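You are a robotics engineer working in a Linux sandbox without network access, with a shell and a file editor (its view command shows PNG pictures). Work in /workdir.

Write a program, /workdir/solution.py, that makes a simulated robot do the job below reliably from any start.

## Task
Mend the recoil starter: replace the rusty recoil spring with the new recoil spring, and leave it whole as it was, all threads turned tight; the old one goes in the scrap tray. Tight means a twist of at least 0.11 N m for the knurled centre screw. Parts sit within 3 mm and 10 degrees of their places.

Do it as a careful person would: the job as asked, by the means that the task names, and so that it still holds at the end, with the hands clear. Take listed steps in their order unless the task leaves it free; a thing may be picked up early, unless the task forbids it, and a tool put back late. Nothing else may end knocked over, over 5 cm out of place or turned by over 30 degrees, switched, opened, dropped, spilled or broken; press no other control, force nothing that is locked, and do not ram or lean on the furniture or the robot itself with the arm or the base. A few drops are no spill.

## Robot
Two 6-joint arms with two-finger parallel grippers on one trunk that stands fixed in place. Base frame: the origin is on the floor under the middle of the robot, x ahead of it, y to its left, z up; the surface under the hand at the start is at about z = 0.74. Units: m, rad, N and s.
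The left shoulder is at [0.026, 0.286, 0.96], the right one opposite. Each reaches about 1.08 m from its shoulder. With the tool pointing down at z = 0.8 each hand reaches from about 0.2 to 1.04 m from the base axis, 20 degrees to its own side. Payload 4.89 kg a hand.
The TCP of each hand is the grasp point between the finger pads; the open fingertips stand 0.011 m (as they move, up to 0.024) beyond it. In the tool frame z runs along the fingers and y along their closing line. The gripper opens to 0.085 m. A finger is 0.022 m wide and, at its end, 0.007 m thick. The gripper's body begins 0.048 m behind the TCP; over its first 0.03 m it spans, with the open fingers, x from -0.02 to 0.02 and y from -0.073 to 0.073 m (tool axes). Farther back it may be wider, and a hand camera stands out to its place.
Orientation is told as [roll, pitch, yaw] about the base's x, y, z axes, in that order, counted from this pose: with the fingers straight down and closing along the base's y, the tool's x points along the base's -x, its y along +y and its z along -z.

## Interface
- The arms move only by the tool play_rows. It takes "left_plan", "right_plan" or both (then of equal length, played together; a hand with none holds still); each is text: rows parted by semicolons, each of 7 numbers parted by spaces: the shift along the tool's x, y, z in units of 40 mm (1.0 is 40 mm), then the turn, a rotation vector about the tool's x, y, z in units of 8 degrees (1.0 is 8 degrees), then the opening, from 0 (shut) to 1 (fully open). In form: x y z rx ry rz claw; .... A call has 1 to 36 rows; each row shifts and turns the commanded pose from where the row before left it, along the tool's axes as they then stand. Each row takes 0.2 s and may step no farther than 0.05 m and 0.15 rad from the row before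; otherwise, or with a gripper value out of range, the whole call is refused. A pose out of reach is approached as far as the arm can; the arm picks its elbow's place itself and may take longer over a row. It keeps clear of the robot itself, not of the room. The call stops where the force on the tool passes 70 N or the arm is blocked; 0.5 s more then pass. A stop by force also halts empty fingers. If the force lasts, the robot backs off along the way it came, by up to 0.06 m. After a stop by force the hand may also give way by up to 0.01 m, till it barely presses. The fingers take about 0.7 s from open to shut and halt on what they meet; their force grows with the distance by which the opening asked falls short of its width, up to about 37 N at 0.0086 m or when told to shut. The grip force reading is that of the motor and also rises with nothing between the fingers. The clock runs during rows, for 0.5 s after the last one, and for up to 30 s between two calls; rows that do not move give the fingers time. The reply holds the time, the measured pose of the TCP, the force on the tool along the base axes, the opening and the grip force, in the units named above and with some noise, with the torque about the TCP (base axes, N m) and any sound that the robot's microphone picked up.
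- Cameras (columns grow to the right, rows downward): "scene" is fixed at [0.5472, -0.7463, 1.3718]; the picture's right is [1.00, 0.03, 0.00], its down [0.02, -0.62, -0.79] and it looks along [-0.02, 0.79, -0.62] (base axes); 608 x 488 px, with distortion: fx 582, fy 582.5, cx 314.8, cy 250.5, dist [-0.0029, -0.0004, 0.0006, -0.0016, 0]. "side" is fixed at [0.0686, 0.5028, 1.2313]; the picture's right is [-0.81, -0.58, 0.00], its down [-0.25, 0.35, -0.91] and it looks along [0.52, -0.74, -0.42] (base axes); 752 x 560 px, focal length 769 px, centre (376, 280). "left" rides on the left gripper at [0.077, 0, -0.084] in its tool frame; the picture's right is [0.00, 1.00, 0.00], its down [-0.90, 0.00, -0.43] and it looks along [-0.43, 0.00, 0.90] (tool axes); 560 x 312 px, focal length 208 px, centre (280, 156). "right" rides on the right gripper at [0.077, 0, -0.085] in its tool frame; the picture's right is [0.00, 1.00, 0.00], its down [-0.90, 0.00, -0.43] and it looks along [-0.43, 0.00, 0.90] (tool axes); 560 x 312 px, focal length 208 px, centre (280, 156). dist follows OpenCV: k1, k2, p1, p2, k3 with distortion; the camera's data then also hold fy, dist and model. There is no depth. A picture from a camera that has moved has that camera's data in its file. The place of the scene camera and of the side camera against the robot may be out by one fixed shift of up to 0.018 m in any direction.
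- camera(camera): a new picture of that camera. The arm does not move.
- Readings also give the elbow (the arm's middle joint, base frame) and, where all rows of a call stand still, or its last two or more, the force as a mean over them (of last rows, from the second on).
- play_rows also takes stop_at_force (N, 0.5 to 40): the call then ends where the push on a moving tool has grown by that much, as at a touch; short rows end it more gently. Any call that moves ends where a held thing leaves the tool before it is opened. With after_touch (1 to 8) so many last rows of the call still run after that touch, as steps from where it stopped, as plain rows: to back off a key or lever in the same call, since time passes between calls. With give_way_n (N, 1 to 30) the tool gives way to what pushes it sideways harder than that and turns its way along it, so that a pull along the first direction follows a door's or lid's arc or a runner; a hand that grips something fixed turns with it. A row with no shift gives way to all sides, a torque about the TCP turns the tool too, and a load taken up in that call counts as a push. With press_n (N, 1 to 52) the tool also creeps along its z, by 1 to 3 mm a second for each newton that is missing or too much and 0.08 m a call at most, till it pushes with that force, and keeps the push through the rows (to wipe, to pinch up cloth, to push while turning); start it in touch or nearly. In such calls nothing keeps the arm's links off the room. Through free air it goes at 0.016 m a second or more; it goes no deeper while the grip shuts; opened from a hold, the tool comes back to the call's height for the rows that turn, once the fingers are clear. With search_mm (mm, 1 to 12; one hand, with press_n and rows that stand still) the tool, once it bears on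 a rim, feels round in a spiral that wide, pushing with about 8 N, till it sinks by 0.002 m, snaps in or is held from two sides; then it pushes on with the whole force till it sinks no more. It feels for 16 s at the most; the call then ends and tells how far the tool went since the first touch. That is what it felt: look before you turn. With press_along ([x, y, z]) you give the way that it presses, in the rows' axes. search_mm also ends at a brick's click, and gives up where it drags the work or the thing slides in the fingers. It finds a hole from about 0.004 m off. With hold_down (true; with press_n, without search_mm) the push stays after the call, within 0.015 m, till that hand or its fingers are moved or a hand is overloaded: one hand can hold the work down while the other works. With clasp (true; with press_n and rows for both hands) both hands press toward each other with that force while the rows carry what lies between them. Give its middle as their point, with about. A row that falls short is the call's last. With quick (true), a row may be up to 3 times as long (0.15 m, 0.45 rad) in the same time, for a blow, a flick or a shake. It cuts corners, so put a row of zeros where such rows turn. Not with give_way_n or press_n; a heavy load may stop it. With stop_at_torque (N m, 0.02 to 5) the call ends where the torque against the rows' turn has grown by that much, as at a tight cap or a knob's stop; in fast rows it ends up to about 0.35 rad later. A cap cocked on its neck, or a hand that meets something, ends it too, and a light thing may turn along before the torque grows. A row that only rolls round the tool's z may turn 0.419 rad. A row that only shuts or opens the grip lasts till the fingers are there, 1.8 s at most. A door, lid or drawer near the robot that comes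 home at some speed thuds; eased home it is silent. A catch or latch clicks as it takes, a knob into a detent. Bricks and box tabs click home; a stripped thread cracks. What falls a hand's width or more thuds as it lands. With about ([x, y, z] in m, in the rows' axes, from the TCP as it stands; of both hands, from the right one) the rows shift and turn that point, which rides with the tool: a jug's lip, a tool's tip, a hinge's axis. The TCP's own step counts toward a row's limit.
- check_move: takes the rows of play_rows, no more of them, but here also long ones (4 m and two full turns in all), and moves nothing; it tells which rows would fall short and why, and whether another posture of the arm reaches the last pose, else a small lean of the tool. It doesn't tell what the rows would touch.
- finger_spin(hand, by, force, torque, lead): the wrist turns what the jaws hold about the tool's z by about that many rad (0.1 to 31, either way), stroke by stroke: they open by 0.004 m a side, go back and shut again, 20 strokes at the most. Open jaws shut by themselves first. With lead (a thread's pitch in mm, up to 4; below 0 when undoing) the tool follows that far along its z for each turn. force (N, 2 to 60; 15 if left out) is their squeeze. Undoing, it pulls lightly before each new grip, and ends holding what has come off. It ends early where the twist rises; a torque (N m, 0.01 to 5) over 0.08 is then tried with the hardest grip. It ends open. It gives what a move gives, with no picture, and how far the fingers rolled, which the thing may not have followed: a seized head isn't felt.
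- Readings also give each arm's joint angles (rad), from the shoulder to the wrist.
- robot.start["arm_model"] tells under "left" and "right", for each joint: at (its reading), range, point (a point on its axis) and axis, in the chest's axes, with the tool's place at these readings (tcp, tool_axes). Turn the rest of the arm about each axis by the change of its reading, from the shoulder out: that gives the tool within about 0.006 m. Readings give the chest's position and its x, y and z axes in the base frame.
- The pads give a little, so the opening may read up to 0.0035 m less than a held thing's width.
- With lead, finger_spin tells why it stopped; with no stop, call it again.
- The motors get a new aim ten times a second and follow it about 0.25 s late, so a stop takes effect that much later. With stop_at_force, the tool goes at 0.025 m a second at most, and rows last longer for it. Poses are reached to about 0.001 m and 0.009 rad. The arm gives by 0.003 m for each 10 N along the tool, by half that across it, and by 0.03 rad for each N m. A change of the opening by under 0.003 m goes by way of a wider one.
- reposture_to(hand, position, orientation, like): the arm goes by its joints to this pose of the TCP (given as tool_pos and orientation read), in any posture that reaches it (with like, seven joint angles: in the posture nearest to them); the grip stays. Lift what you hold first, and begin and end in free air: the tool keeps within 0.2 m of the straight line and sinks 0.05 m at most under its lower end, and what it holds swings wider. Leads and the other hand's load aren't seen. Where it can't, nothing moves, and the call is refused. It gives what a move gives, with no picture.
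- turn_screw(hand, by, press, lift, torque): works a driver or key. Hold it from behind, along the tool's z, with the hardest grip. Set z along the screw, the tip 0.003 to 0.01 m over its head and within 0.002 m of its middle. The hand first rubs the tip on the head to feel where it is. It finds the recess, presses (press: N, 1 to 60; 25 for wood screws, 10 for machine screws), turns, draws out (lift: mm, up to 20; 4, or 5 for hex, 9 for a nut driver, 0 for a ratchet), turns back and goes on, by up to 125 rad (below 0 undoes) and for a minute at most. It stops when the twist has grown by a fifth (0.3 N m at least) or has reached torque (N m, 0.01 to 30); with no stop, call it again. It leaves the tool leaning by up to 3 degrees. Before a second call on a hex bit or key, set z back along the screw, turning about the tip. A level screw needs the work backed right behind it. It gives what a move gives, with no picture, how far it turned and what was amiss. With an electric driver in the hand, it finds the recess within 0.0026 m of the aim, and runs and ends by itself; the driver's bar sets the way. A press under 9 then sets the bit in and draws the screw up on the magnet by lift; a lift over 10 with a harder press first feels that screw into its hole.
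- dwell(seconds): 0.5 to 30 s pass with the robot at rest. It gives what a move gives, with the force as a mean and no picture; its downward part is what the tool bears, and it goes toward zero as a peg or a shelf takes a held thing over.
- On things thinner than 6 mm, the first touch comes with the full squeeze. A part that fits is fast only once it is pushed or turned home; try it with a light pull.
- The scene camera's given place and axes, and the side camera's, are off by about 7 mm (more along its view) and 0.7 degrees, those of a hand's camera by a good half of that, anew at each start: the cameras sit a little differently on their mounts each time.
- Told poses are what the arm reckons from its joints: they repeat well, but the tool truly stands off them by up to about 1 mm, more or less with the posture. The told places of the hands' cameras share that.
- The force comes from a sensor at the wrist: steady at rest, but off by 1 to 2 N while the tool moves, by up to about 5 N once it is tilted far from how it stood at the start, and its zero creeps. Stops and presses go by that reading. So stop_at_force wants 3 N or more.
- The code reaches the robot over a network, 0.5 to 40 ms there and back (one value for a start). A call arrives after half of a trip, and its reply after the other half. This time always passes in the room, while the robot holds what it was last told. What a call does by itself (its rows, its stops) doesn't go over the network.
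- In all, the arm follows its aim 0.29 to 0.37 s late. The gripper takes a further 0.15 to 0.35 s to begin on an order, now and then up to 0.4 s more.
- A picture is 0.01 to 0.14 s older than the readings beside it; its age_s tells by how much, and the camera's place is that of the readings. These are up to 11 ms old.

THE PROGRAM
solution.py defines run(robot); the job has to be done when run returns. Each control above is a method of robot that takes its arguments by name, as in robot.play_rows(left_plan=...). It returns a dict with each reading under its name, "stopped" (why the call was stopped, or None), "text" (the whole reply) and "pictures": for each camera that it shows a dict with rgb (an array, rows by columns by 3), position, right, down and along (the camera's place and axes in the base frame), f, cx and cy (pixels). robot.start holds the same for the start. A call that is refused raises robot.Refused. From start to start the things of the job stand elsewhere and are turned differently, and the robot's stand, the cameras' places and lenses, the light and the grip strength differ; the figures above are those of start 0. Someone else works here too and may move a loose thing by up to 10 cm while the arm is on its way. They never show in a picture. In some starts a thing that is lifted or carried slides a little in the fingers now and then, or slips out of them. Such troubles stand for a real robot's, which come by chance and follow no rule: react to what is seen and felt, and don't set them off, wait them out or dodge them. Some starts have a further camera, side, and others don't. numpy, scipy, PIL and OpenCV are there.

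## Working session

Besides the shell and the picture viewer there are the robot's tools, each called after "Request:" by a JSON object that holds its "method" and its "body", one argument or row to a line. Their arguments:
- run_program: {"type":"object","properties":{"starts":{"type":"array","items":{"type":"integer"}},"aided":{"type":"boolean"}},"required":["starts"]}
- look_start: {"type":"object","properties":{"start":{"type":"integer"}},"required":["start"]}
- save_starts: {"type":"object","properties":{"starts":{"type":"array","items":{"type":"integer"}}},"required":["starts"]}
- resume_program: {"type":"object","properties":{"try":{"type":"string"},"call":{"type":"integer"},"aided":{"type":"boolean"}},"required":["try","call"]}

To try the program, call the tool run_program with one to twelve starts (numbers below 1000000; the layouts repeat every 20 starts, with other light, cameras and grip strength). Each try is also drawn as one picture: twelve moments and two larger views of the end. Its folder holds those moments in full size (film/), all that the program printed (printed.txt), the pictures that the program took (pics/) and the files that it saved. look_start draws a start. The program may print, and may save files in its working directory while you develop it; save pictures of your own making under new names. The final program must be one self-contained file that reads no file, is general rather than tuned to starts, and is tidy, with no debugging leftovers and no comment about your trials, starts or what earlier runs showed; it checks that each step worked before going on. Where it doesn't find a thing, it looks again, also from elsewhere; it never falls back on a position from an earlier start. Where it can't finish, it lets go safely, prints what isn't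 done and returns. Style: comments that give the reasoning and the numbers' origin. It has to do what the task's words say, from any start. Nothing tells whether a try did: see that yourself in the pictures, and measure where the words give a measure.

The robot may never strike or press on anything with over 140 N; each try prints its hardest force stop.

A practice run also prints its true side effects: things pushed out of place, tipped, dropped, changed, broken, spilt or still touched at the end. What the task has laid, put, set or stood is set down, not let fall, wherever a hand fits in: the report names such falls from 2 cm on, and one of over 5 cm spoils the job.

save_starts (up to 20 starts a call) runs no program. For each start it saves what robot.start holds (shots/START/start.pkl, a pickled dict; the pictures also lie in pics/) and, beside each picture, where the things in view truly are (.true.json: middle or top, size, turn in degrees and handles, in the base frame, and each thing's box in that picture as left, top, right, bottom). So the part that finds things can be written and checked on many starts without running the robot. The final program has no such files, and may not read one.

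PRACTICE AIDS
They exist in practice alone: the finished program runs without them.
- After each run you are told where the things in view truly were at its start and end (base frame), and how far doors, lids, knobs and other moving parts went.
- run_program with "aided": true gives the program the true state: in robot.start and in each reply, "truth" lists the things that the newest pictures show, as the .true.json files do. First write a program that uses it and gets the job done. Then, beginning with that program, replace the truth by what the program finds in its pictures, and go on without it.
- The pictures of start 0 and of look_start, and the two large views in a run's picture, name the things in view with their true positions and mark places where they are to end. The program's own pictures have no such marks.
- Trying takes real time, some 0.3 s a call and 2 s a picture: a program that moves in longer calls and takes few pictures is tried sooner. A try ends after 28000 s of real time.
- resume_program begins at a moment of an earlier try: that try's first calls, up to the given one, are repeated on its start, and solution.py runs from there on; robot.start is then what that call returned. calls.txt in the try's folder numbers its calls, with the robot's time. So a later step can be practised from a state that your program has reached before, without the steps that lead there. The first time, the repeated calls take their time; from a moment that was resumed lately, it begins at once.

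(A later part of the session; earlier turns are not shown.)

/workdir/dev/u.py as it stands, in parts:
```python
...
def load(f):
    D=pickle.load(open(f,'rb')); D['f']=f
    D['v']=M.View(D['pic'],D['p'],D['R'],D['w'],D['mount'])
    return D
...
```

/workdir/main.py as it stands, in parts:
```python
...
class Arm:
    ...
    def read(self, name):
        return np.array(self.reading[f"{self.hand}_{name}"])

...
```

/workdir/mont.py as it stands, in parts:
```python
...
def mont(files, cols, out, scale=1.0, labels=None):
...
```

Request:
{"method": "run_program", "body": {
  "starts": [430,431,432,433,434,435,436,437,438,439]
}}

```text
start 430: the program ran to its end; ended at 708 s after 220 calls; force stops 0; side effects: none; picture: runs/058_start430/film.png
truly, at the start (base frame, m): new recoil spring middle [0.504, 0.193, 0.747], turned 23.0 degrees; rope reel middle [0.66, 0.17, 0.785], turned -90.0 degrees; yellow starter pawl middle [0.66, 0.152, 0.8], turned -90.0 degrees; yellow starter pawl middle [0.66, 0.188, 0.8], turned 90.0 degrees; friction coil middle [0.66, 0.17, 0.801], turned -90.0 degrees; cam plate middle [0.66, 0.17, 0.815], turned -90.0 degrees; knurled centre screw middle [0.66, 0.17, 0.823], turned -90.0 degrees; scrap tray top [0.62, -0.135, 0.744], turned 90.0 degrees; scrap tray middle [0.62, -0.135, 0.754], turned -90.0 degrees; bronze pivot bush middle [0.69, -0.47, 0.757], turned -90.0 degrees
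truly, at the end (base frame, m): new recoil spring middle [0.661, 0.17, 0.761], turned 23.0 degrees; rope reel middle [0.66, 0.17, 0.785], turned -90.0 degrees; yellow starter pawl middle [0.66, 0.151, 0.8], turned -90.0 degrees; yellow starter pawl middle [0.66, 0.188, 0.8], turned 90.0 degrees; friction coil middle [0.66, 0.17, 0.801], turned -90.0 degrees; cam plate middle [0.66, 0.17, 0.815], turned -90.0 degrees; knurled centre screw middle [0.66, 0.17, 0.823], turned -170.0 degrees; rusty recoil spring middle [0.62, -0.136, 0.75], turned -90.0 degrees; scrap tray top [0.62, -0.135, 0.744], turned 90.0 degrees; starter leaflet middle [0.974, 0.14, 0.873], turned -94.0 degrees; scrap tray middle [0.62, -0.135, 0.754], turned -90.0 degrees
The starter is mended, and the rusty spring is in the scrap tray.

start 431: the program ran to its end; ended at 714 s after 208 calls; force stops 0; side effects: none; picture: runs/058_start431/film.png
truly, at the start (base frame, m): new recoil spring middle [0.341, 0.043, 0.747], turned -96.0 degrees; rope reel middle [0.51, 0.12, 0.785], turned -90.0 degrees; yellow starter pawl middle [0.51, 0.102, 0.8], turned -90.0 degrees; yellow starter pawl middle [0.51, 0.138, 0.8], turned 90.0 degrees; cam plate middle [0.51, 0.12, 0.815], turned -90.0 degrees; knurled centre screw middle [0.51, 0.12, 0.823], turned -90.0 degrees; scrap tray top [0.47, -0.185, 0.744], turned 90.0 degrees; scrap tray middle [0.47, -0.185, 0.754], turned -90.0 degrees; starter leaflet middle [0.778, 0.114, 0.873], turned -82.0 degrees; rubber damper middle [0.598, -0.52, 0.756], turned -90.0 degrees; bronze pivot bush middle [0.54, -0.52, 0.757], turned -90.0 degrees
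truly, at the end (base frame, m): new recoil spring middle [0.51, 0.121, 0.761], turned -96.0 degrees; rope reel middle [0.51, 0.12, 0.785], turned -90.0 degrees; yellow starter pawl middle [0.51, 0.102, 0.8], turned -90.0 degrees; yellow starter pawl middle [0.51, 0.139, 0.8], turned 90.0 degrees; friction coil middle [0.51, 0.12, 0.801], turned -90.0 degrees; cam plate middle [0.51, 0.121, 0.815], turned -90.0 degrees; knurled centre screw middle [0.51, 0.12, 0.823], turned 168.0 degrees; rusty recoil spring middle [0.47, -0.186, 0.75], turned -90.0 degrees; scrap tray top [0.47, -0.185, 0.744], turned 90.0 degrees; starter leaflet middle [0.778, 0.114, 0.873], turned -82.0 degrees; scrap tray middle [0.47, -0.185, 0.754], turned -90.0 degrees; bronze pivot bush middle [0.54, -0.57, 0.757], turned -90.0 degrees; bronze pivot bush middle [0.54, -0.52, 0.757], turned -90.0 degrees; rubber damper middle [0.598, -0.57, 0.756], turned -90.0 degrees; rubber damper middle [0.598, -0.52, 0.756], turned -90.0 degrees; needle bearing middle [0.656, -0.67, 0.773], turned -90.0 degrees
The starter is mended, and the rusty spring is in the scrap tray.

start 432: the program ran to its end; ended at 865 s after 288 calls; force stops 0; side effects: none; picture: runs/058_start432/film.png
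truly, at the start (base frame, m): new recoil spring middle [0.581, -0.032, 0.747], turned -19.0 degrees; rope reel middle [0.71, 0.12, 0.785], turned -90.0 degrees; yellow starter pawl middle [0.71, 0.102, 0.8], turned -90.0 degrees; yellow starter pawl middle [0.71, 0.138, 0.8], turned 90.0 degrees; friction coil middle [0.71, 0.12, 0.801], turned -90.0 degrees; cam plate middle [0.71, 0.12, 0.815], turned -90.0 degrees; knurled centre screw middle [0.71, 0.12, 0.823], turned -90.0 degrees; scrap tray top [0.67, -0.185, 0.744], turned 90.0 degrees; scrap tray middle [0.67, -0.185, 0.754], turned -90.0 degrees
truly, at the end (base frame, m): new recoil spring middle [0.71, 0.119, 0.761], turned -15.0 degrees; rope reel middle [0.71, 0.12, 0.785], turned -89.0 degrees; yellow starter pawl middle [0.711, 0.101, 0.8], turned -90.0 degrees; yellow starter pawl middle [0.71, 0.138, 0.8], turned 91.0 degrees; friction coil middle [0.71, 0.12, 0.801], turned 180.0 degrees; cam plate middle [0.71, 0.12, 0.815], turned -90.0 degrees; knurled centre screw middle [0.71, 0.12, 0.823], turned 12.0 degrees; rusty recoil spring middle [0.672, -0.186, 0.75], turned -90.0 degrees; scrap tray top [0.67, -0.185, 0.744], turned 90.0 degrees; starter leaflet middle [1.026, 0.07, 0.873], turned -102.0 degrees; scrap tray middle [0.67, -0.185, 0.754], turned -90.0 degrees
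Trying again: the rope reel is not in the fingers.
Trying again: the new spring is not in the fingers.
The starter is mended, and the rusty spring is in the scrap tray.

start 433: the program ran to its end; ended at 738 s after 222 calls; force stops 0; side effects: none; picture: runs/058_start433/film.png
truly, at the start (base frame, m): new recoil spring middle [0.802, -0.026, 0.747], turned -95.0 degrees; rope reel middle [0.771, 0.163, 0.785], turned -45.0 degrees; yellow starter pawl middle [0.784, 0.15, 0.8], turned -45.0 degrees; yellow starter pawl middle [0.758, 0.176, 0.8], turned 135.0 degrees; friction coil middle [0.771, 0.163, 0.801], turned -45.0 degrees; cam plate middle [0.771, 0.163, 0.815], turned -45.0 degrees; knurled centre screw middle [0.771, 0.163, 0.823], turned -45.0 degrees; scrap tray top [0.958, -0.081, 0.744], turned 135.0 degrees
truly, at the end (base frame, m): new recoil spring middle [0.77, 0.162, 0.761], turned -95.0 degrees; rope reel middle [0.771, 0.162, 0.785], turned -44.0 degrees; yellow starter pawl middle [0.785, 0.15, 0.8], turned -44.0 degrees; yellow starter pawl middle [0.758, 0.175, 0.8], turned 136.0 degrees; friction coil middle [0.771, 0.162, 0.801], turned -44.0 degrees; cam plate middle [0.77, 0.162, 0.815], turned -45.0 degrees; knurled centre screw middle [0.771, 0.163, 0.823], turned 52.0 degrees; rusty recoil spring middle [0.955, -0.079, 0.75], turned -74.0 degrees; scrap tray top [0.958, -0.081, 0.744], turned 135.0 degrees; starter leaflet middle [0.957, 0.32, 0.873], turned -63.0 degrees; scrap tray middle [0.958, -0.081, 0.754], turned -45.0 degrees
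The starter is mended, and the rusty spring is in the scrap tray.

start 434: the program ran to its end; ended at 882 s after 311 calls; force stops 0; side effects: none; picture: runs/058_start434/film.png
truly, at the start (base frame, m): new recoil spring middle [0.389, 0.05, 0.747], turned 16.0 degrees; rope reel middle [0.56, 0.02, 0.785], turned -90.0 degrees; yellow starter pawl middle [0.56, 0.002, 0.8], turned -90.0 degrees; yellow starter pawl middle [0.56, 0.038, 0.8], turned 90.0 degrees; cam plate middle [0.56, 0.02, 0.815], turned -90.0 degrees; knurled centre screw middle [0.56, 0.02, 0.823], turned -90.0 degrees; scrap tray top [0.369, -0.213, 0.744], turned -61.0 degrees; scrap tray middle [0.369, -0.213, 0.754], turned 119.0 degrees
truly, at the end (base frame, m): new recoil spring middle [0.56, 0.02, 0.761], turned 15.0 degrees; rope reel middle [0.56, 0.02, 0.785], turned -89.0 degrees; yellow starter pawl middle [0.561, 0.001, 0.8], turned -88.0 degrees; yellow starter pawl middle [0.559, 0.038, 0.8], turned 93.0 degrees; cam plate middle [0.56, 0.02, 0.815], turned -95.0 degrees; knurled centre screw middle [0.56, 0.02, 0.823], turned 165.0 degrees; rusty recoil spring middle [0.367, -0.216, 0.75], turned -90.0 degrees; scrap tray top [0.369, -0.213, 0.744], turned -61.0 degrees; starter leaflet middle [0.897, -0.046, 0.873], turned -106.0 degrees; scrap tray middle [0.369, -0.213, 0.754], turned 119.0 degrees; bronze pivot bush middle [0.59, -0.62, 0.757], turned -90.0 degrees; bronze pivot bush middle [0.59, -0.67, 0.757], turned -90.0 degrees; rubber damper middle [0.648, -0.62, 0.756], turned -90.0 degrees
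Trying again: the rusty spring is not in the fingers.
Trying again: stopped in row 11 (left hand): the held thing left the tool; the commanded pose is now the measured one.
Trying again: the centre screw does not stand where it was.
Trying again: the centre screw does not stand where it was.
The starter is mended, and the rusty spring is in the scrap tray.

start 435: the program ran to its end; ended at 754 s after 234 calls; force stops 0; side effects: none; picture: runs/058_start435/film.png
truly, at the start (base frame, m): new recoil spring middle [0.415, 0.041, 0.747], turned -53.0 degrees; rope reel middle [0.61, 0.12, 0.785], turned -90.0 degrees; yellow starter pawl middle [0.61, 0.102, 0.8], turned -90.0 degrees; yellow starter pawl middle [0.61, 0.138, 0.8], turned 90.0 degrees; cam plate middle [0.61, 0.12, 0.815], turned -90.0 degrees; knurled centre screw middle [0.61, 0.12, 0.823], turned -90.0 degrees; scrap tray top [0.57, -0.185, 0.744], turned 90.0 degrees; scrap tray middle [0.57, -0.185, 0.754], turned -90.0 degrees; starter leaflet middle [0.865, 0.179, 0.873], turned -90.0 degrees
truly, at the end (base frame, m): new recoil spring middle [0.61, 0.12, 0.761], turned -52.0 degrees; rope reel middle [0.61, 0.12, 0.785], turned -90.0 degrees; yellow starter pawl middle [0.611, 0.101, 0.8], turned -90.0 degrees; yellow starter pawl middle [0.61, 0.138, 0.8], turned 90.0 degrees; friction coil middle [0.61, 0.12, 0.801], turned -91.0 degrees; cam plate middle [0.61, 0.12, 0.815], turned -90.0 degrees; knurled centre screw middle [0.61, 0.12, 0.823], turned 171.0 degrees; rusty recoil spring middle [0.57, -0.186, 0.75], turned -90.0 degrees; scrap tray top [0.57, -0.185, 0.744], turned 90.0 degrees; starter leaflet middle [0.865, 0.179, 0.873], turned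 -90.0 degrees; scrap tray middle [0.57, -0.185, 0.754], turned -90.0 degrees; bronze pivot bush middle [0.64, -0.57, 0.757], turned -90.0 degrees; bronze pivot bush middle [0.64, -0.52, 0.757], turned -90.0 degrees
Trying again: the cam plate is not in the fingers.
The starter is mended, and the rusty spring is in the scrap tray.

start 436: the program ran to its end; ended at 746 s after 224 calls; force stops 0; side effects: none; picture: runs/058_start436/film.png
truly, at the start (base frame, m): new recoil spring middle [0.409, 0.037, 0.747], turned -149.0 degrees; rope reel middle [0.56, 0.07, 0.785], turned -90.0 degrees; yellow starter pawl middle [0.56, 0.052, 0.8], turned -90.0 degrees; yellow starter pawl middle [0.56, 0.089, 0.8], turned 90.0 degrees; cam plate middle [0.56, 0.07, 0.815], turned -90.0 degrees; knurled centre screw middle [0.56, 0.07, 0.823], turned -90.0 degrees; scrap tray top [0.52, -0.235, 0.744], turned 90.0 degrees; starter leaflet middle [0.789, 0.073, 0.873], turned -100.0 degrees; scrap tray middle [0.52, -0.235, 0.754], turned -90.0 degrees; blue retaining cap middle [0.706, -0.57, 0.754], turned -90.0 degrees; rubber damper middle [0.648, -0.57, 0.756], turned -90.0 degrees; bronze pivot bush middle [0.59, -0.57, 0.757], turned -90.0 degrees; starter grips carton middle [1.0, 0.4, 0.78], turned -83.0 degrees; blue retaining cap middle [0.706, -0.62, 0.754], turned -90.0 degrees; rubber damper middle [0.648, -0.62, 0.756], turned -90.0 degrees
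truly, at the end (base frame, m): new recoil spring middle [0.56, 0.07, 0.761], turned -149.0 degrees; rope reel middle [0.56, 0.07, 0.785], turned -90.0 degrees; yellow starter pawl middle [0.56, 0.051, 0.8], turned -90.0 degrees; yellow starter pawl middle [0.56, 0.089, 0.8], turned 90.0 degrees; friction coil middle [0.56, 0.07, 0.801], turned -90.0 degrees; cam plate middle [0.561, 0.07, 0.815], turned -85.0 degrees; knurled centre screw middle [0.56, 0.07, 0.823], turned 115.0 degrees; rusty recoil spring middle [0.52, -0.236, 0.75], turned -90.0 degrees; scrap tray top [0.52, -0.235, 0.744], turned 90.0 degrees; starter leaflet middle [0.789, 0.073, 0.873], turned -100.0 degrees; scrap tray middle [0.52, -0.235, 0.754], turned -90.0 degrees; bronze pivot bush middle [0.59, -0.57, 0.757], turned -90.0 degrees; bronze pivot bush middle [0.59, -0.62, 0.757], turned -90.0 degrees; rubber damper middle [0.648, -0.57, 0.756], turned -90.0 degrees; rubber damper middle [0.648, -0.62, 0.756], turned -90.0 degrees
The starter is mended, and the rusty spring is in the scrap tray.

start 437: the program ran to its end; ended at 715 s after 216 calls; force stops 0; side effects: none; picture: runs/058_start437/film.png
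truly, at the start (base frame, m): new recoil spring middle [0.305, 0.032, 0.747], turned -70.0 degrees; rope reel middle [0.51, 0.12, 0.785], turned -90.0 degrees; yellow starter pawl middle [0.51, 0.102, 0.8], turned -90.0 degrees; yellow starter pawl middle [0.51, 0.138, 0.8], turned 90.0 degrees; cam plate middle [0.51, 0.12, 0.815], turned -90.0 degrees; knurled centre screw middle [0.51, 0.12, 0.823], turned -90.0 degrees; scrap tray top [0.47, -0.185, 0.744], turned 90.0 degrees; starter leaflet middle [0.717, 0.001, 0.873], turned -100.0 degrees; scrap tray middle [0.47, -0.185, 0.754], turned -90.0 degrees
truly, at the end (base frame, m): new recoil spring middle [0.51, 0.119, 0.761], turned -71.0 degrees; rope reel middle [0.509, 0.12, 0.785], turned -90.0 degrees; yellow starter pawl middle [0.51, 0.101, 0.8], turned -89.0 degrees; yellow starter pawl middle [0.51, 0.139, 0.8], turned 90.0 degrees; cam plate middle [0.51, 0.12, 0.815], turned -90.0 degrees; knurled centre screw middle [0.51, 0.12, 0.823], turned -11.0 degrees; rusty recoil spring middle [0.47, -0.187, 0.75], turned -90.0 degrees; scrap tray top [0.47, -0.185, 0.744], turned 90.0 degrees; starter leaflet middle [0.717, 0.001, 0.873], turned -100.0 degrees; scrap tray middle [0.47, -0.185, 0.754], turned -90.0 degrees; bronze pivot bush middle [0.54, -0.57, 0.757], turned -90.0 degrees; bronze pivot bush middle [0.54, -0.52, 0.757], turned -90.0 degrees; rubber damper middle [0.598, -0.57, 0.756], turned -90.0 degrees; rubber damper middle [0.598, -0.52, 0.756], turned -90.0 degrees; needle bearing middle [0.656, -0.67, 0.773], turned -90.0 degrees; blue retaining cap middle [0.656, -0.57, 0.754], turned -90.0 degrees
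The starter is mended, and the rusty spring is in the scrap tray.

start 438: the program ran to its end; ended at 852 s after 273 calls; force stops 0; side effects: none; picture: runs/058_start438/film.png
truly, at the start (base frame, m): new recoil spring middle [0.394, 0.029, 0.747], turned -16.0 degrees; rope reel middle [0.51, 0.17, 0.785], turned -90.0 degrees; yellow starter pawl middle [0.51, 0.152, 0.8], turned -90.0 degrees; yellow starter pawl middle [0.51, 0.188, 0.8], turned 90.0 degrees; friction coil middle [0.51, 0.17, 0.801], turned -90.0 degrees; cam plate middle [0.51, 0.17, 0.815], turned -90.0 degrees; knurled centre screw middle [0.51, 0.17, 0.823], turned -90.0 degrees; scrap tray top [0.47, -0.135, 0.744], turned 90.0 degrees; scrap tray middle [0.47, -0.135, 0.754], turned -90.0 degrees; starter leaflet middle [0.728, 0.09, 0.873], turned -103.0 degrees; starter grips carton middle [0.95, 0.5, 0.78], turned -83.0 degrees
truly, at the end (base frame, m): new recoil spring middle [0.511, 0.17, 0.761], turned -16.0 degrees; rope reel middle [0.51, 0.17, 0.785], turned -92.0 degrees; yellow starter pawl middle [0.51, 0.151, 0.8], turned -94.0 degrees; yellow starter pawl middle [0.51, 0.189, 0.8], turned 87.0 degrees; friction coil middle [0.51, 0.17, 0.801], turned -2.0 degrees; cam plate middle [0.51, 0.17, 0.815], turned -90.0 degrees; knurled centre screw middle [0.51, 0.17, 0.823], turned 10.0 degrees; rusty recoil spring middle [0.469, -0.135, 0.75], turned -90.0 degrees; scrap tray top [0.47, -0.135, 0.744], turned 90.0 degrees; starter leaflet middle [0.728, 0.09, 0.873], turned -103.0 degrees; scrap tray middle [0.47, -0.135, 0.754], turned -90.0 degrees; bronze pivot bush middle [0.54, -0.52, 0.757], turned -90.0 degrees; bronze pivot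 bush middle [0.54, -0.47, 0.757], turned -90.0 degrees; rubber damper middle [0.598, -0.52, 0.756], turned -90.0 degrees; rubber damper middle [0.598, -0.47, 0.756], turned -90.0 degrees; needle bearing middle [0.656, -0.62, 0.773], turned -90.0 degrees
Trying again: the rope reel is not in the fingers.
The starter is mended, and the rusty spring is in the scrap tray.

start 439: the program ran to its end; ended at 745 s after 217 calls; force stops 0; side effects: none; picture: runs/058_start439/film.png
truly, at the start (base frame, m): new recoil spring middle [0.31, 0.114, 0.747], turned -3.0 degrees; rope reel middle [0.51, 0.17, 0.785], turned -90.0 degrees; yellow starter pawl middle [0.51, 0.152, 0.8], turned -90.0 degrees; yellow starter pawl middle [0.51, 0.188, 0.8], turned 90.0 degrees; cam plate middle [0.51, 0.17, 0.815], turned -90.0 degrees; knurled centre screw middle [0.51, 0.17, 0.823], turned -90.0 degrees; scrap tray top [0.47, -0.135, 0.744], turned 90.0 degrees; scrap tray middle [0.47, -0.135, 0.754], turned -90.0 degrees; starter leaflet middle [0.769, 0.142, 0.873], turned -92.0 degrees; starter grips carton middle [0.95, 0.5, 0.78], turned -83.0 degrees
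truly, at the end (base frame, m): new recoil spring middle [0.511, 0.17, 0.761], turned -3.0 degrees; rope reel middle [0.51, 0.17, 0.785], turned -90.0 degrees; yellow starter pawl middle [0.51, 0.152, 0.8], turned -90.0 degrees; yellow starter pawl middle [0.51, 0.189, 0.8], turned 90.0 degrees; friction coil middle [0.51, 0.17, 0.801], turned -90.0 degrees; cam plate middle [0.51, 0.17, 0.815], turned -90.0 degrees; knurled centre screw middle [0.51, 0.17, 0.823], turned 78.0 degrees; rusty recoil spring middle [0.47, -0.135, 0.75], turned -90.0 degrees; scrap tray top [0.47, -0.135, 0.744], turned 90.0 degrees; starter leaflet middle [0.769, 0.142, 0.873], turned -92.0 degrees; scrap tray middle [0.47, -0.135, 0.754], turned -90.0 degrees; bronze pivot bush middle [0.54, -0.52, 0.757], turned -90.0 degrees; bronze pivot bush middle [0.54, -0.47, 0.757], turned -90.0 degrees; rubber damper middle [0.598, -0.52, 0.756], turned -90.0 degrees; rubber damper middle [0.598, -0.47, 0.756], turned -90.0 degrees; needle bearing middle [0.656, -0.62, 0.773], turned -90.0 degrees
The starter is mended, and the rusty spring is in the scrap tray.
```

```bash
cd /workdir; cat mont.py; ls runs/058_start434/pics | tail -22 | tr '\n' ' '; echo; ls runs/058_start437/pics | tail -22 | tr '\n' ' '; cat start0/pics/000_scene.true.json 2>/dev/null | head -c 1500; ls start0/pics shots | head -20
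```

```text
import sys, numpy as np
from PIL import Image, ImageDraw
def mont(files, cols, out, scale=1.0, labels=None):
    ims=[Image.open(f).convert('RGB') if isinstance(f,str) else Image.fromarray(f) for f in files]
    ims=[i.resize((int(i.width*scale),int(i.height*scale)),Image.LANCZOS) for i in ims]
    w=max(i.width for i in ims);h=max(i.height for i in ims)
    rows=(len(ims)+cols-1)//cols
    M=Image.new('RGB',(w*cols,h*rows))
    d=ImageDraw.Draw(M)
    for k,i in enumerate(ims):
        M.paste(i,((k%cols)*w,(k//cols)*h))
        d.text(((k%cols)*w+3,(k//cols)*h+3),str(labels[k] if labels else k),fill=(255,255,0))
    M.save(out)
if __name__=='__main__':
    mont(sys.argv[4:],int(sys.argv[2]),sys.argv[1],float(sys.argv[3]))
255_left.json 255_left.png 257_left.json 257_left.png 259_left.json 259_left.png 261_left.json 261_left.png 263_left.json 263_left.png 267_left.json 267_left.png 289_left.json 289_left.png 291_left.json 291_left.png 293_left.json 293_left.png 314_left.json 314_left.png 317_left.json 317_left.png 
148_left.json 148_left.png 162_left.json 162_left.png 166_left.json 166_left.png 168_left.json 168_left.png 171_left.json 171_left.png 182_left.json 182_left.png 186_left.json 186_left.png 192_left.json 192_left.png 204_left.json 204_left.png 209_left.json 209_left.png 214_left.json 214_left.png shots:
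0
1
10
11
12
13
14
15
16
17
18
19
2
200
201
202
203
204
205
```

```bash
cd /workdir && python3 - <<'E'
import glob,numpy as np
from PIL import Image
from mont import mont
ims=[];lab=[]
for s,n in ((434,None),(437,None)):
    fs=sorted(glob.glob('runs/058_start%d/pics/*_left.png'%s))
    fs=fs[-9:] if s==437 else [f for f in fs if 195<int(f.split('/')[-1][:3])<240][-9:]
    for f in fs:
        a=np.array(Image.open(f).convert('RGB'))[60:240,190:370]; ims.append(a); lab.append('%d %s'%(s,f.split('/')[-1][:3]))
mont(ims,6,'m.png',1.3,lab)
E
```

```text
(no output)
```

View /workdir/m.png

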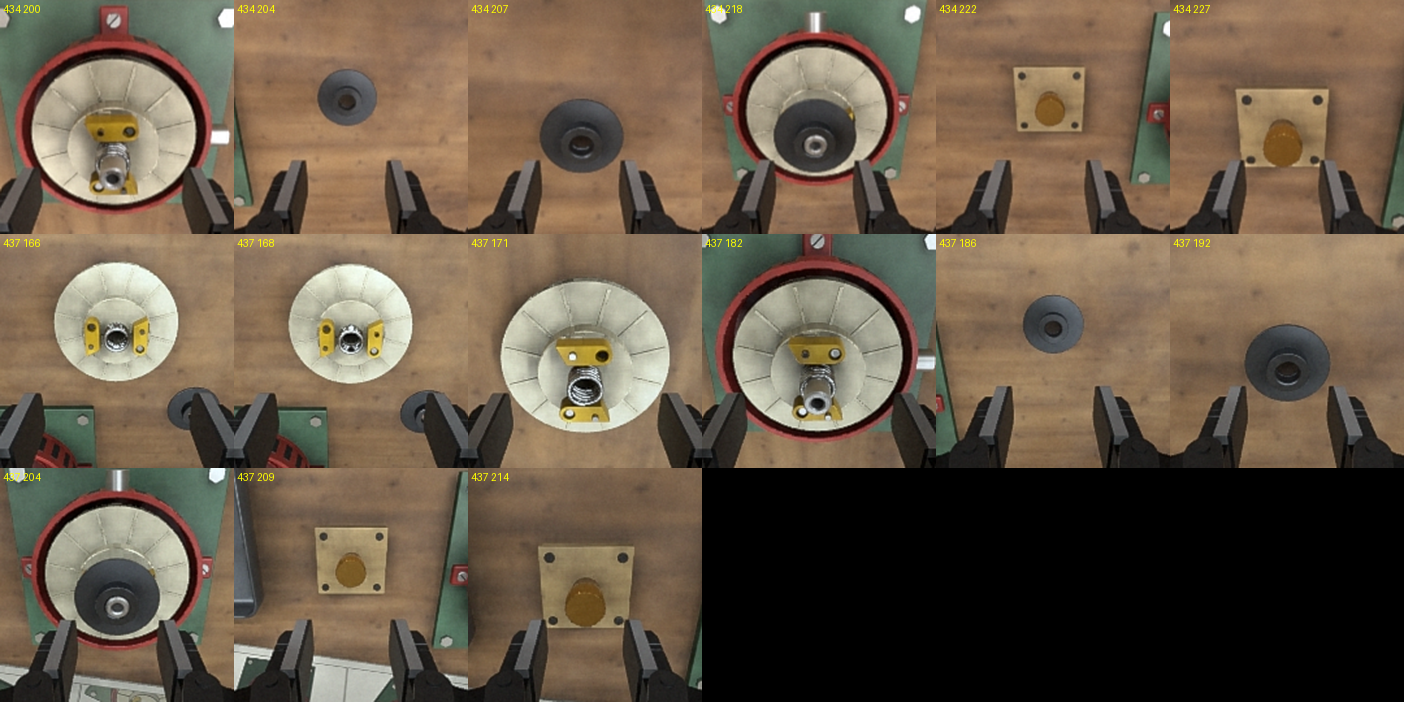

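```bash
cd /workdir && python3 - <<'E'
import glob,re,numpy as np,pickle
from mont import mont
ims=[];lab=[]
for s in (421,429):
    L=open('runs/057_start%d/log.txt'%s).read().split('\n')
    for a,b in zip(L,L[1:]):
        m=re.match(r'\s*(\d+) PIC (\S+)',a)
        if m and 'spring' in b and (m[2].startswith('take>sight') or 'onto_post>expect' in m[2]):
            D=pickle.load(open('runs/057_start%d/c%03d.pkl'%(s,int(m[1])),'rb'))
            ims.append(np.array(D['pic']['rgb'])[95:215,220:340]); lab.append('%d %s'%(s,m[1]))
mont(ims,3,'m.png',3,lab)
E
```

```text
(no output)
```

View /workdir/m.png

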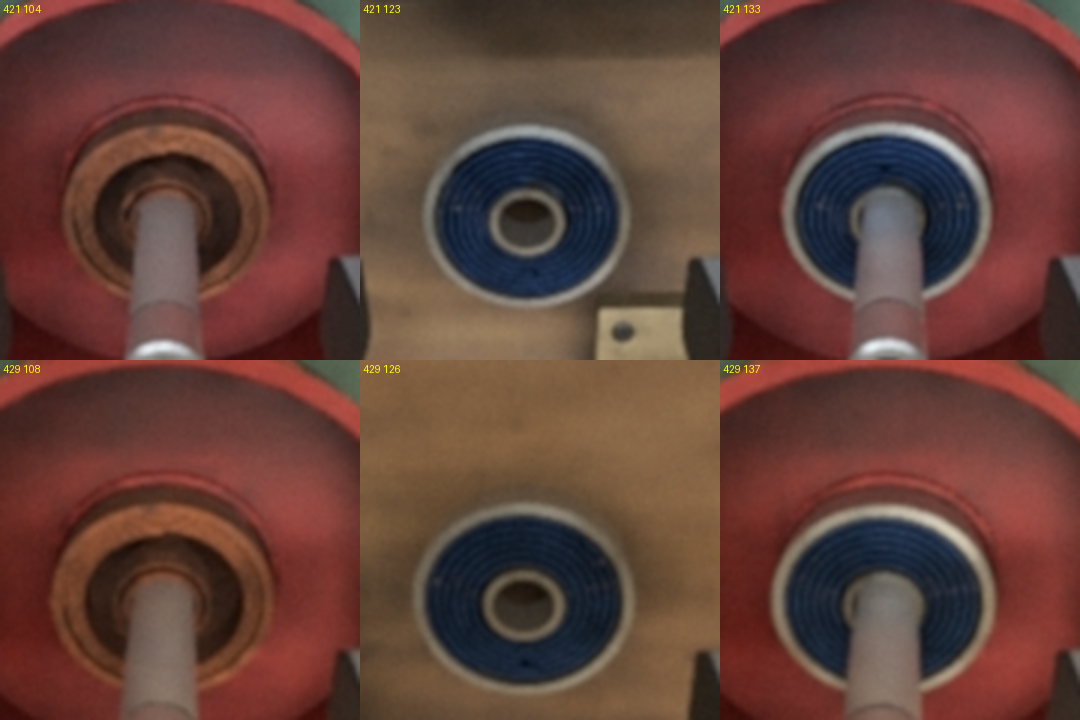

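Request:
{"method": "run_program", "body": {
  "starts": [440,441,442,443,444,445,446,447,448,449]
}}

```text
start 440: the program ran to its end; ended at 761 s after 248 calls; force stops 0; side effects: none; picture: runs/059_start440/film.png
truly, at the start (base frame, m): new recoil spring middle [0.454, 0.042, 0.747], turned -13.0 degrees; rope reel middle [0.61, 0.02, 0.785], turned -90.0 degrees; yellow starter pawl middle [0.61, 0.002, 0.8], turned -90.0 degrees; cam plate middle [0.61, 0.02, 0.815], turned -90.0 degrees; knurled centre screw middle [0.61, 0.02, 0.823], turned -90.0 degrees; scrap tray top [0.57, -0.285, 0.744], turned 90.0 degrees; scrap tray middle [0.57, -0.285, 0.754], turned -90.0 degrees; starter leaflet middle [0.849, -0.085, 0.873], turned -77.0 degrees
truly, at the end (base frame, m): new recoil spring middle [0.611, 0.02, 0.761], turned -8.0 degrees; rope reel middle [0.61, 0.02, 0.785], turned -90.0 degrees; yellow starter pawl middle [0.611, 0.001, 0.8], turned -90.0 degrees; friction coil middle [0.61, 0.02, 0.801], turned -90.0 degrees; cam plate middle [0.61, 0.02, 0.815], turned -90.0 degrees; knurled centre screw middle [0.61, 0.02, 0.823], turned 79.0 degrees; rusty recoil spring middle [0.57, -0.285, 0.75], turned -94.0 degrees; scrap tray top [0.57, -0.285, 0.744], turned 90.0 degrees; starter leaflet middle [0.849, -0.085, 0.873], turned -77.0 degrees; scrap tray middle [0.57, -0.285, 0.754], turned -90.0 degrees
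Trying again: the rusty spring is not in the fingers.
Trying again: the new spring is no longer as it was.
The starter is mended, and the rusty spring is in the scrap tray.

start 441: the program ran to its end; ended at 725 s after 220 calls; force stops 0; side effects: none; picture: runs/059_start441/film.png
truly, at the start (base frame, m): new recoil spring middle [0.64, -0.095, 0.747], turned -176.0 degrees; rope reel middle [0.71, 0.12, 0.785], turned -90.0 degrees; yellow starter pawl middle [0.71, 0.102, 0.8], turned -90.0 degrees; yellow starter pawl middle [0.71, 0.138, 0.8], turned 90.0 degrees; friction coil middle [0.71, 0.12, 0.801], turned -90.0 degrees; cam plate middle [0.71, 0.12, 0.815], turned -90.0 degrees; knurled centre screw middle [0.71, 0.12, 0.823], turned -90.0 degrees; scrap tray top [0.506, -0.076, 0.744], turned -88.0 degrees; scrap tray middle [0.506, -0.076, 0.754], turned 92.0 degrees
truly, at the end (base frame, m): new recoil spring middle [0.709, 0.12, 0.761], turned -176.0 degrees; rope reel middle [0.71, 0.12, 0.785], turned -90.0 degrees; yellow starter pawl middle [0.709, 0.101, 0.8], turned -91.0 degrees; yellow starter pawl middle [0.709, 0.139, 0.8], turned 90.0 degrees; friction coil middle [0.71, 0.12, 0.801], turned -90.0 degrees; cam plate middle [0.71, 0.12, 0.815], turned -90.0 degrees; knurled centre screw middle [0.71, 0.12, 0.823], turned 78.0 degrees; rusty recoil spring middle [0.506, -0.075, 0.75], turned -90.0 degrees; scrap tray top [0.506, -0.076, 0.744], turned -88.0 degrees; starter leaflet middle [0.935, 0.215, 0.873], turned -77.0 degrees; scrap tray middle [0.506, -0.076, 0.754], turned 92.0 degrees
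The starter is mended, and the rusty spring is in the scrap tray.

start 442: the program ran to its end; ended at 714 s after 213 calls; force stops 0; side effects: none; picture: runs/059_start442/film.png
truly, at the start (base frame, m): new recoil spring middle [0.431, -0.125, 0.747], turned 6.0 degrees; rope reel middle [0.51, 0.02, 0.785], turned -90.0 degrees; yellow starter pawl middle [0.51, 0.002, 0.8], turned -90.0 degrees; yellow starter pawl middle [0.51, 0.039, 0.8], turned 90.0 degrees; cam plate middle [0.51, 0.02, 0.815], turned -90.0 degrees; knurled centre screw middle [0.51, 0.02, 0.823], turned -90.0 degrees; scrap tray top [0.47, -0.285, 0.744], turned 90.0 degrees; scrap tray middle [0.47, -0.285, 0.754], turned -90.0 degrees; starter leaflet middle [0.754, -0.097, 0.873], turned -106.0 degrees; bronze pivot bush middle [0.54, -0.62, 0.757], turned -90.0 degrees; rubber damper middle [0.598, -0.62, 0.756], turned -90.0 degrees
truly, at the end (base frame, m): new recoil spring middle [0.51, 0.021, 0.761], turned 6.0 degrees; rope reel middle [0.51, 0.02, 0.785], turned -90.0 degrees; yellow starter pawl middle [0.51, 0.002, 0.8], turned -90.0 degrees; yellow starter pawl middle [0.51, 0.039, 0.8], turned 90.0 degrees; friction coil middle [0.51, 0.02, 0.801], turned -90.0 degrees; cam plate middle [0.511, 0.02, 0.815], turned -90.0 degrees; knurled centre screw middle [0.51, 0.02, 0.823], turned -31.0 degrees; rusty recoil spring middle [0.471, -0.287, 0.75], turned -90.0 degrees; scrap tray top [0.47, -0.285, 0.744], turned 90.0 degrees; starter leaflet middle [0.754, -0.097, 0.873], turned -106.0 degrees; scrap tray middle [0.47, -0.285, 0.754], turned -90.0 degrees; bronze pivot bush middle [0.54, -0.62, 0.757], turned -90.0 degrees; bronze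 pivot bush middle [0.54, -0.67, 0.757], turned -90.0 degrees; rubber damper middle [0.598, -0.62, 0.756], turned -90.0 degrees
The starter is mended, and the rusty spring is in the scrap tray.

start 443: the program ran to its end; ended at 739 s after 219 calls; force stops 0; side effects: none; picture: runs/059_start443/film.png
truly, at the start (base frame, m): new recoil spring middle [0.389, -0.006, 0.747], turned 168.0 degrees; rope reel middle [0.56, 0.17, 0.785], turned -90.0 degrees; yellow starter pawl middle [0.56, 0.152, 0.8], turned -90.0 degrees; yellow starter pawl middle [0.56, 0.188, 0.8], turned 90.0 degrees; cam plate middle [0.56, 0.17, 0.815], turned -90.0 degrees; knurled centre screw middle [0.56, 0.17, 0.823], turned -90.0 degrees; scrap tray top [0.52, -0.135, 0.744], turned 90.0 degrees; scrap tray middle [0.52, -0.135, 0.754], turned -90.0 degrees; starter leaflet middle [0.866, 0.128, 0.873], turned -87.0 degrees
truly, at the end (base frame, m): new recoil spring middle [0.561, 0.17, 0.761], turned 166.0 degrees; rope reel middle [0.559, 0.17, 0.785], turned -90.0 degrees; yellow starter pawl middle [0.56, 0.151, 0.8], turned -90.0 degrees; yellow starter pawl middle [0.559, 0.188, 0.8], turned 90.0 degrees; friction coil middle [0.56, 0.17, 0.801], turned -90.0 degrees; cam plate middle [0.56, 0.169, 0.815], turned -90.0 degrees; knurled centre screw middle [0.56, 0.17, 0.823], turned 76.0 degrees; rusty recoil spring middle [0.521, -0.137, 0.75], turned -90.0 degrees; scrap tray top [0.52, -0.135, 0.744], turned 90.0 degrees; starter leaflet middle [0.866, 0.128, 0.873], turned -87.0 degrees; scrap tray middle [0.52, -0.135, 0.754], turned -90.0 degrees; bronze pivot bush middle [0.59, -0.52, 0.757], turned -90.0 degrees; bronze pivot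 bush middle [0.59, -0.47, 0.757], turned -90.0 degrees; rubber damper middle [0.648, -0.52, 0.756], turned -90.0 degrees; rubber damper middle [0.648, -0.47, 0.756], turned -90.0 degrees
The starter is mended, and the rusty spring is in the scrap tray.

start 444: the program ran to its end; ended at 738 s after 235 calls; force stops 0; side effects: none; picture: runs/059_start444/film.png
truly, at the start (base frame, m): new recoil spring middle [0.375, 0.118, 0.747], turned 137.0 degrees; rope reel middle [0.51, 0.12, 0.785], turned -90.0 degrees; yellow starter pawl middle [0.51, 0.102, 0.8], turned -90.0 degrees; yellow starter pawl middle [0.51, 0.139, 0.8], turned 90.0 degrees; cam plate middle [0.51, 0.12, 0.815], turned -90.0 degrees; knurled centre screw middle [0.51, 0.12, 0.823], turned -90.0 degrees; scrap tray top [0.47, -0.185, 0.744], turned 90.0 degrees; scrap tray middle [0.47, -0.185, 0.754], turned -90.0 degrees; starter leaflet middle [0.784, 0.072, 0.873], turned -99.0 degrees
truly, at the end (base frame, m): new recoil spring middle [0.51, 0.121, 0.761], turned 135.0 degrees; rope reel middle [0.51, 0.12, 0.785], turned -91.0 degrees; yellow starter pawl middle [0.51, 0.101, 0.8], turned -91.0 degrees; yellow starter pawl middle [0.51, 0.138, 0.8], turned 89.0 degrees; cam plate middle [0.51, 0.121, 0.815], turned -90.0 degrees; knurled centre screw middle [0.51, 0.12, 0.823], turned 78.0 degrees; rusty recoil spring middle [0.47, -0.187, 0.75], turned -90.0 degrees; scrap tray top [0.47, -0.185, 0.744], turned 90.0 degrees; starter leaflet middle [0.784, 0.072, 0.873], turned -99.0 degrees; scrap tray middle [0.47, -0.185, 0.754], turned -90.0 degrees; bronze pivot bush middle [0.54, -0.57, 0.757], turned -90.0 degrees; bronze pivot bush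 middle [0.54, -0.52, 0.757], turned -90.0 degrees; rubber damper middle [0.598, -0.57, 0.756], turned -90.0 degrees; rubber damper middle [0.598, -0.52, 0.756], turned -90.0 degrees; needle bearing middle [0.656, -0.67, 0.773], turned -90.0 degrees
The starter is mended, and the rusty spring is in the scrap tray.

start 445: the program ran to its end; ended at 696 s after 213 calls; force stops 0; side effects: none; picture: runs/059_start445/film.png
truly, at the start (base frame, m): new recoil spring middle [0.314, -0.028, 0.747], turned -146.0 degrees; rope reel middle [0.51, 0.02, 0.785], turned -90.0 degrees; yellow starter pawl middle [0.51, 0.002, 0.8], turned -90.0 degrees; yellow starter pawl middle [0.51, 0.038, 0.8], turned 90.0 degrees; cam plate middle [0.51, 0.02, 0.815], turned -90.0 degrees; knurled centre screw middle [0.51, 0.02, 0.823], turned -90.0 degrees; scrap tray top [0.47, -0.285, 0.744], turned 90.0 degrees; scrap tray middle [0.47, -0.285, 0.754], turned -90.0 degrees; bronze pivot bush middle [0.54, -0.62, 0.757], turned -90.0 degrees; rubber damper middle [0.598, -0.62, 0.756], turned -90.0 degrees; blue retaining cap middle [0.656, -0.62, 0.754], turned -90.0 degrees; starter leaflet middle [0.797, -0.002, 0.873], turned -78.0 degrees; bronze pivot bush middle [0.54, -0.67, 0.757], turned -90.0 degrees; rubber damper middle [0.598, -0.67, 0.756], turned -90.0 degrees
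truly, at the end (base frame, m): new recoil spring middle [0.511, 0.02, 0.761], turned -145.0 degrees; rope reel middle [0.51, 0.02, 0.785], turned -90.0 degrees; yellow starter pawl middle [0.51, 0.001, 0.8], turned -90.0 degrees; friction coil middle [0.51, 0.02, 0.801], turned -90.0 degrees; cam plate middle [0.51, 0.021, 0.815], turned -90.0 degrees; knurled centre screw middle [0.51, 0.02, 0.823], turned -30.0 degrees; rusty recoil spring middle [0.468, -0.286, 0.75], turned -90.0 degrees; scrap tray top [0.47, -0.285, 0.744], turned 90.0 degrees; starter leaflet middle [0.797, -0.002, 0.873], turned -78.0 degrees; scrap tray middle [0.47, -0.285, 0.754], turned -90.0 degrees; bronze pivot bush middle [0.54, -0.62, 0.757], turned -90.0 degrees; rubber damper middle [0.598, -0.62, 0.756], turned -90.0 degrees
The starter is mended, and the rusty spring is in the scrap tray.

start 446: the program ran to its end; ended at 719 s after 220 calls; force stops 0; side effects: none; picture: runs/059_start446/film.png
truly, at the start (base frame, m): new recoil spring middle [0.386, 0.041, 0.747], turned -140.0 degrees; rope reel middle [0.56, 0.17, 0.785], turned -90.0 degrees; yellow starter pawl middle [0.56, 0.152, 0.8], turned -90.0 degrees; yellow starter pawl middle [0.56, 0.188, 0.8], turned 90.0 degrees; cam plate middle [0.56, 0.17, 0.815], turned -90.0 degrees; knurled centre screw middle [0.56, 0.17, 0.823], turned -90.0 degrees; scrap tray top [0.52, -0.135, 0.744], turned 90.0 degrees; scrap tray middle [0.52, -0.135, 0.754], turned -90.0 degrees; starter leaflet middle [0.867, 0.076, 0.873], turned -107.0 degrees
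truly, at the end (base frame, m): new recoil spring middle [0.56, 0.17, 0.761], turned -140.0 degrees; rope reel middle [0.56, 0.17, 0.785], turned -92.0 degrees; yellow starter pawl middle [0.56, 0.151, 0.8], turned -92.0 degrees; yellow starter pawl middle [0.56, 0.188, 0.8], turned 88.0 degrees; cam plate middle [0.56, 0.169, 0.815], turned -90.0 degrees; knurled centre screw middle [0.56, 0.17, 0.823], turned 24.0 degrees; rusty recoil spring middle [0.518, -0.136, 0.75], turned -90.0 degrees; scrap tray top [0.52, -0.135, 0.744], turned 90.0 degrees; starter leaflet middle [0.867, 0.076, 0.873], turned -107.0 degrees; scrap tray middle [0.52, -0.135, 0.754], turned -90.0 degrees; bronze pivot bush middle [0.59, -0.52, 0.757], turned -90.0 degrees; bronze pivot bush middle [0.59, -0.47, 0.757], turned -90.0 degrees; rubber damper middle [0.648, -0.52, 0.756], turned -90.0 degrees; rubber damper middle [0.648, -0.47, 0.756], turned -90.0 degrees
The starter is mended, and the rusty spring is in the scrap tray.

start 447: the program ran to its end; ended at 721 s after 210 calls; force stops 0; side effects: none; picture: runs/059_start447/film.png
truly, at the start (base frame, m): new recoil spring middle [0.473, 0.163, 0.747], turned -139.0 degrees; rope reel middle [0.66, 0.17, 0.785], turned -90.0 degrees; yellow starter pawl middle [0.66, 0.152, 0.8], turned -90.0 degrees; yellow starter pawl middle [0.66, 0.188, 0.8], turned 90.0 degrees; friction coil middle [0.66, 0.17, 0.801], turned -90.0 degrees; cam plate middle [0.66, 0.17, 0.815], turned -90.0 degrees; knurled centre screw middle [0.66, 0.17, 0.823], turned -90.0 degrees; scrap tray top [0.62, -0.135, 0.744], turned 90.0 degrees; scrap tray middle [0.62, -0.135, 0.754], turned -90.0 degrees; bronze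 pivot bush middle [0.69, -0.47, 0.757], turned -90.0 degrees; rubber damper middle [0.748, -0.47, 0.756], turned -90.0 degrees
truly, at the end (base frame, m): new recoil spring middle [0.66, 0.17, 0.761], turned -136.0 degrees; rope reel middle [0.66, 0.17, 0.785], turned -90.0 degrees; yellow starter pawl middle [0.66, 0.151, 0.8], turned -90.0 degrees; yellow starter pawl middle [0.66, 0.188, 0.8], turned 90.0 degrees; friction coil middle [0.66, 0.17, 0.801], turned -90.0 degrees; cam plate middle [0.66, 0.17, 0.815], turned -90.0 degrees; knurled centre screw middle [0.66, 0.17, 0.823], turned 10.0 degrees; rusty recoil spring middle [0.62, -0.136, 0.75], turned -90.0 degrees; scrap tray top [0.62, -0.135, 0.744], turned 90.0 degrees; starter leaflet middle [0.931, 0.099, 0.873], turned -87.0 degrees; scrap tray middle [0.62, -0.135, 0.754], turned -90.0 degrees
The starter is mended, and the rusty spring is in the scrap tray.

start 448: the program ran to its end; ended at 724 s after 231 calls; force stops 0; side effects: none; picture: runs/059_start448/film.png
truly, at the start (base frame, m): new recoil spring middle [0.344, 0.135, 0.747], turned 15.0 degrees; rope reel middle [0.51, 0.22, 0.785], turned -90.0 degrees; yellow starter pawl middle [0.51, 0.202, 0.8], turned -90.0 degrees; yellow starter pawl middle [0.51, 0.238, 0.8], turned 90.0 degrees; cam plate middle [0.51, 0.22, 0.815], turned -90.0 degrees; knurled centre screw middle [0.51, 0.22, 0.823], turned -90.0 degrees; scrap tray top [0.47, -0.085, 0.744], turned 90.0 degrees; scrap tray middle [0.47, -0.085, 0.754], turned -90.0 degrees; starter leaflet middle [0.764, 0.108, 0.873], turned -82.0 degrees
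truly, at the end (base frame, m): new recoil spring middle [0.511, 0.22, 0.761], turned 15.0 degrees; rope reel middle [0.51, 0.22, 0.785], turned -90.0 degrees; yellow starter pawl middle [0.51, 0.201, 0.8], turned -91.0 degrees; yellow starter pawl middle [0.51, 0.239, 0.8], turned 89.0 degrees; cam plate middle [0.51, 0.22, 0.815], turned -90.0 degrees; knurled centre screw middle [0.51, 0.22, 0.823], turned -166.0 degrees; rusty recoil spring middle [0.47, -0.088, 0.75], turned -90.0 degrees; scrap tray top [0.47, -0.085, 0.744], turned 90.0 degrees; starter leaflet middle [0.764, 0.108, 0.873], turned -82.0 degrees; scrap tray middle [0.47, -0.085, 0.754], turned -90.0 degrees; bronze pivot bush middle [0.54, -0.47, 0.757], turned -90.0 degrees; bronze pivot bush middle [0.54, -0.42, 0.757], turned -90.0 degrees; rubber damper middle [0.598, -0.47, 0.756], turned -90.0 degrees; needle bearing middle [0.656, -0.57, 0.773], turned -90.0 degrees; rubber damper middle [0.598, -0.42, 0.756], turned -90.0 degrees
Trying again: the new spring is not in the fingers.
The starter is mended, and the rusty spring is in the scrap tray.

start 449: the program ran to its end; ended at 765 s after 222 calls; force stops 0; side effects: none; picture: runs/059_start449/film.png
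truly, at the start (base frame, m): new recoil spring middle [0.464, -0.01, 0.747], turned -30.0 degrees; rope reel middle [0.56, 0.17, 0.785], turned -90.0 degrees; yellow starter pawl middle [0.56, 0.152, 0.8], turned -90.0 degrees; yellow starter pawl middle [0.56, 0.188, 0.8], turned 90.0 degrees; cam plate middle [0.56, 0.17, 0.815], turned -90.0 degrees; knurled centre screw middle [0.56, 0.17, 0.823], turned -90.0 degrees; scrap tray top [0.52, -0.135, 0.744], turned 90.0 degrees; scrap tray middle [0.52, -0.135, 0.754], turned -90.0 degrees; starter leaflet middle [0.791, 0.112, 0.873], turned -104.0 degrees
truly, at the end (base frame, m): new recoil spring middle [0.56, 0.169, 0.761], turned -30.0 degrees; rope reel middle [0.56, 0.17, 0.785], turned -91.0 degrees; yellow starter pawl middle [0.559, 0.152, 0.8], turned -91.0 degrees; yellow starter pawl middle [0.56, 0.189, 0.8], turned 89.0 degrees; cam plate middle [0.56, 0.17, 0.815], turned -90.0 degrees; knurled centre screw middle [0.56, 0.17, 0.823], turned -32.0 degrees; rusty recoil spring middle [0.521, -0.137, 0.75], turned -90.0 degrees; scrap tray top [0.52, -0.135, 0.744], turned 90.0 degrees; starter leaflet middle [0.791, 0.112, 0.873], turned -104.0 degrees; scrap tray middle [0.52, -0.135, 0.754], turned -90.0 degrees; bronze pivot bush middle [0.59, -0.52, 0.757], turned -90.0 degrees; bronze pivot bush middle [0.59, -0.47, 0.757], turned -90.0 degrees; rubber damper middle [0.648, -0.52, 0.756], turned -90.0 degrees; rubber damper middle [0.648, -0.47, 0.756], turned -90.0 degrees
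The starter is mended, and the rusty spring is in the scrap tray.
```

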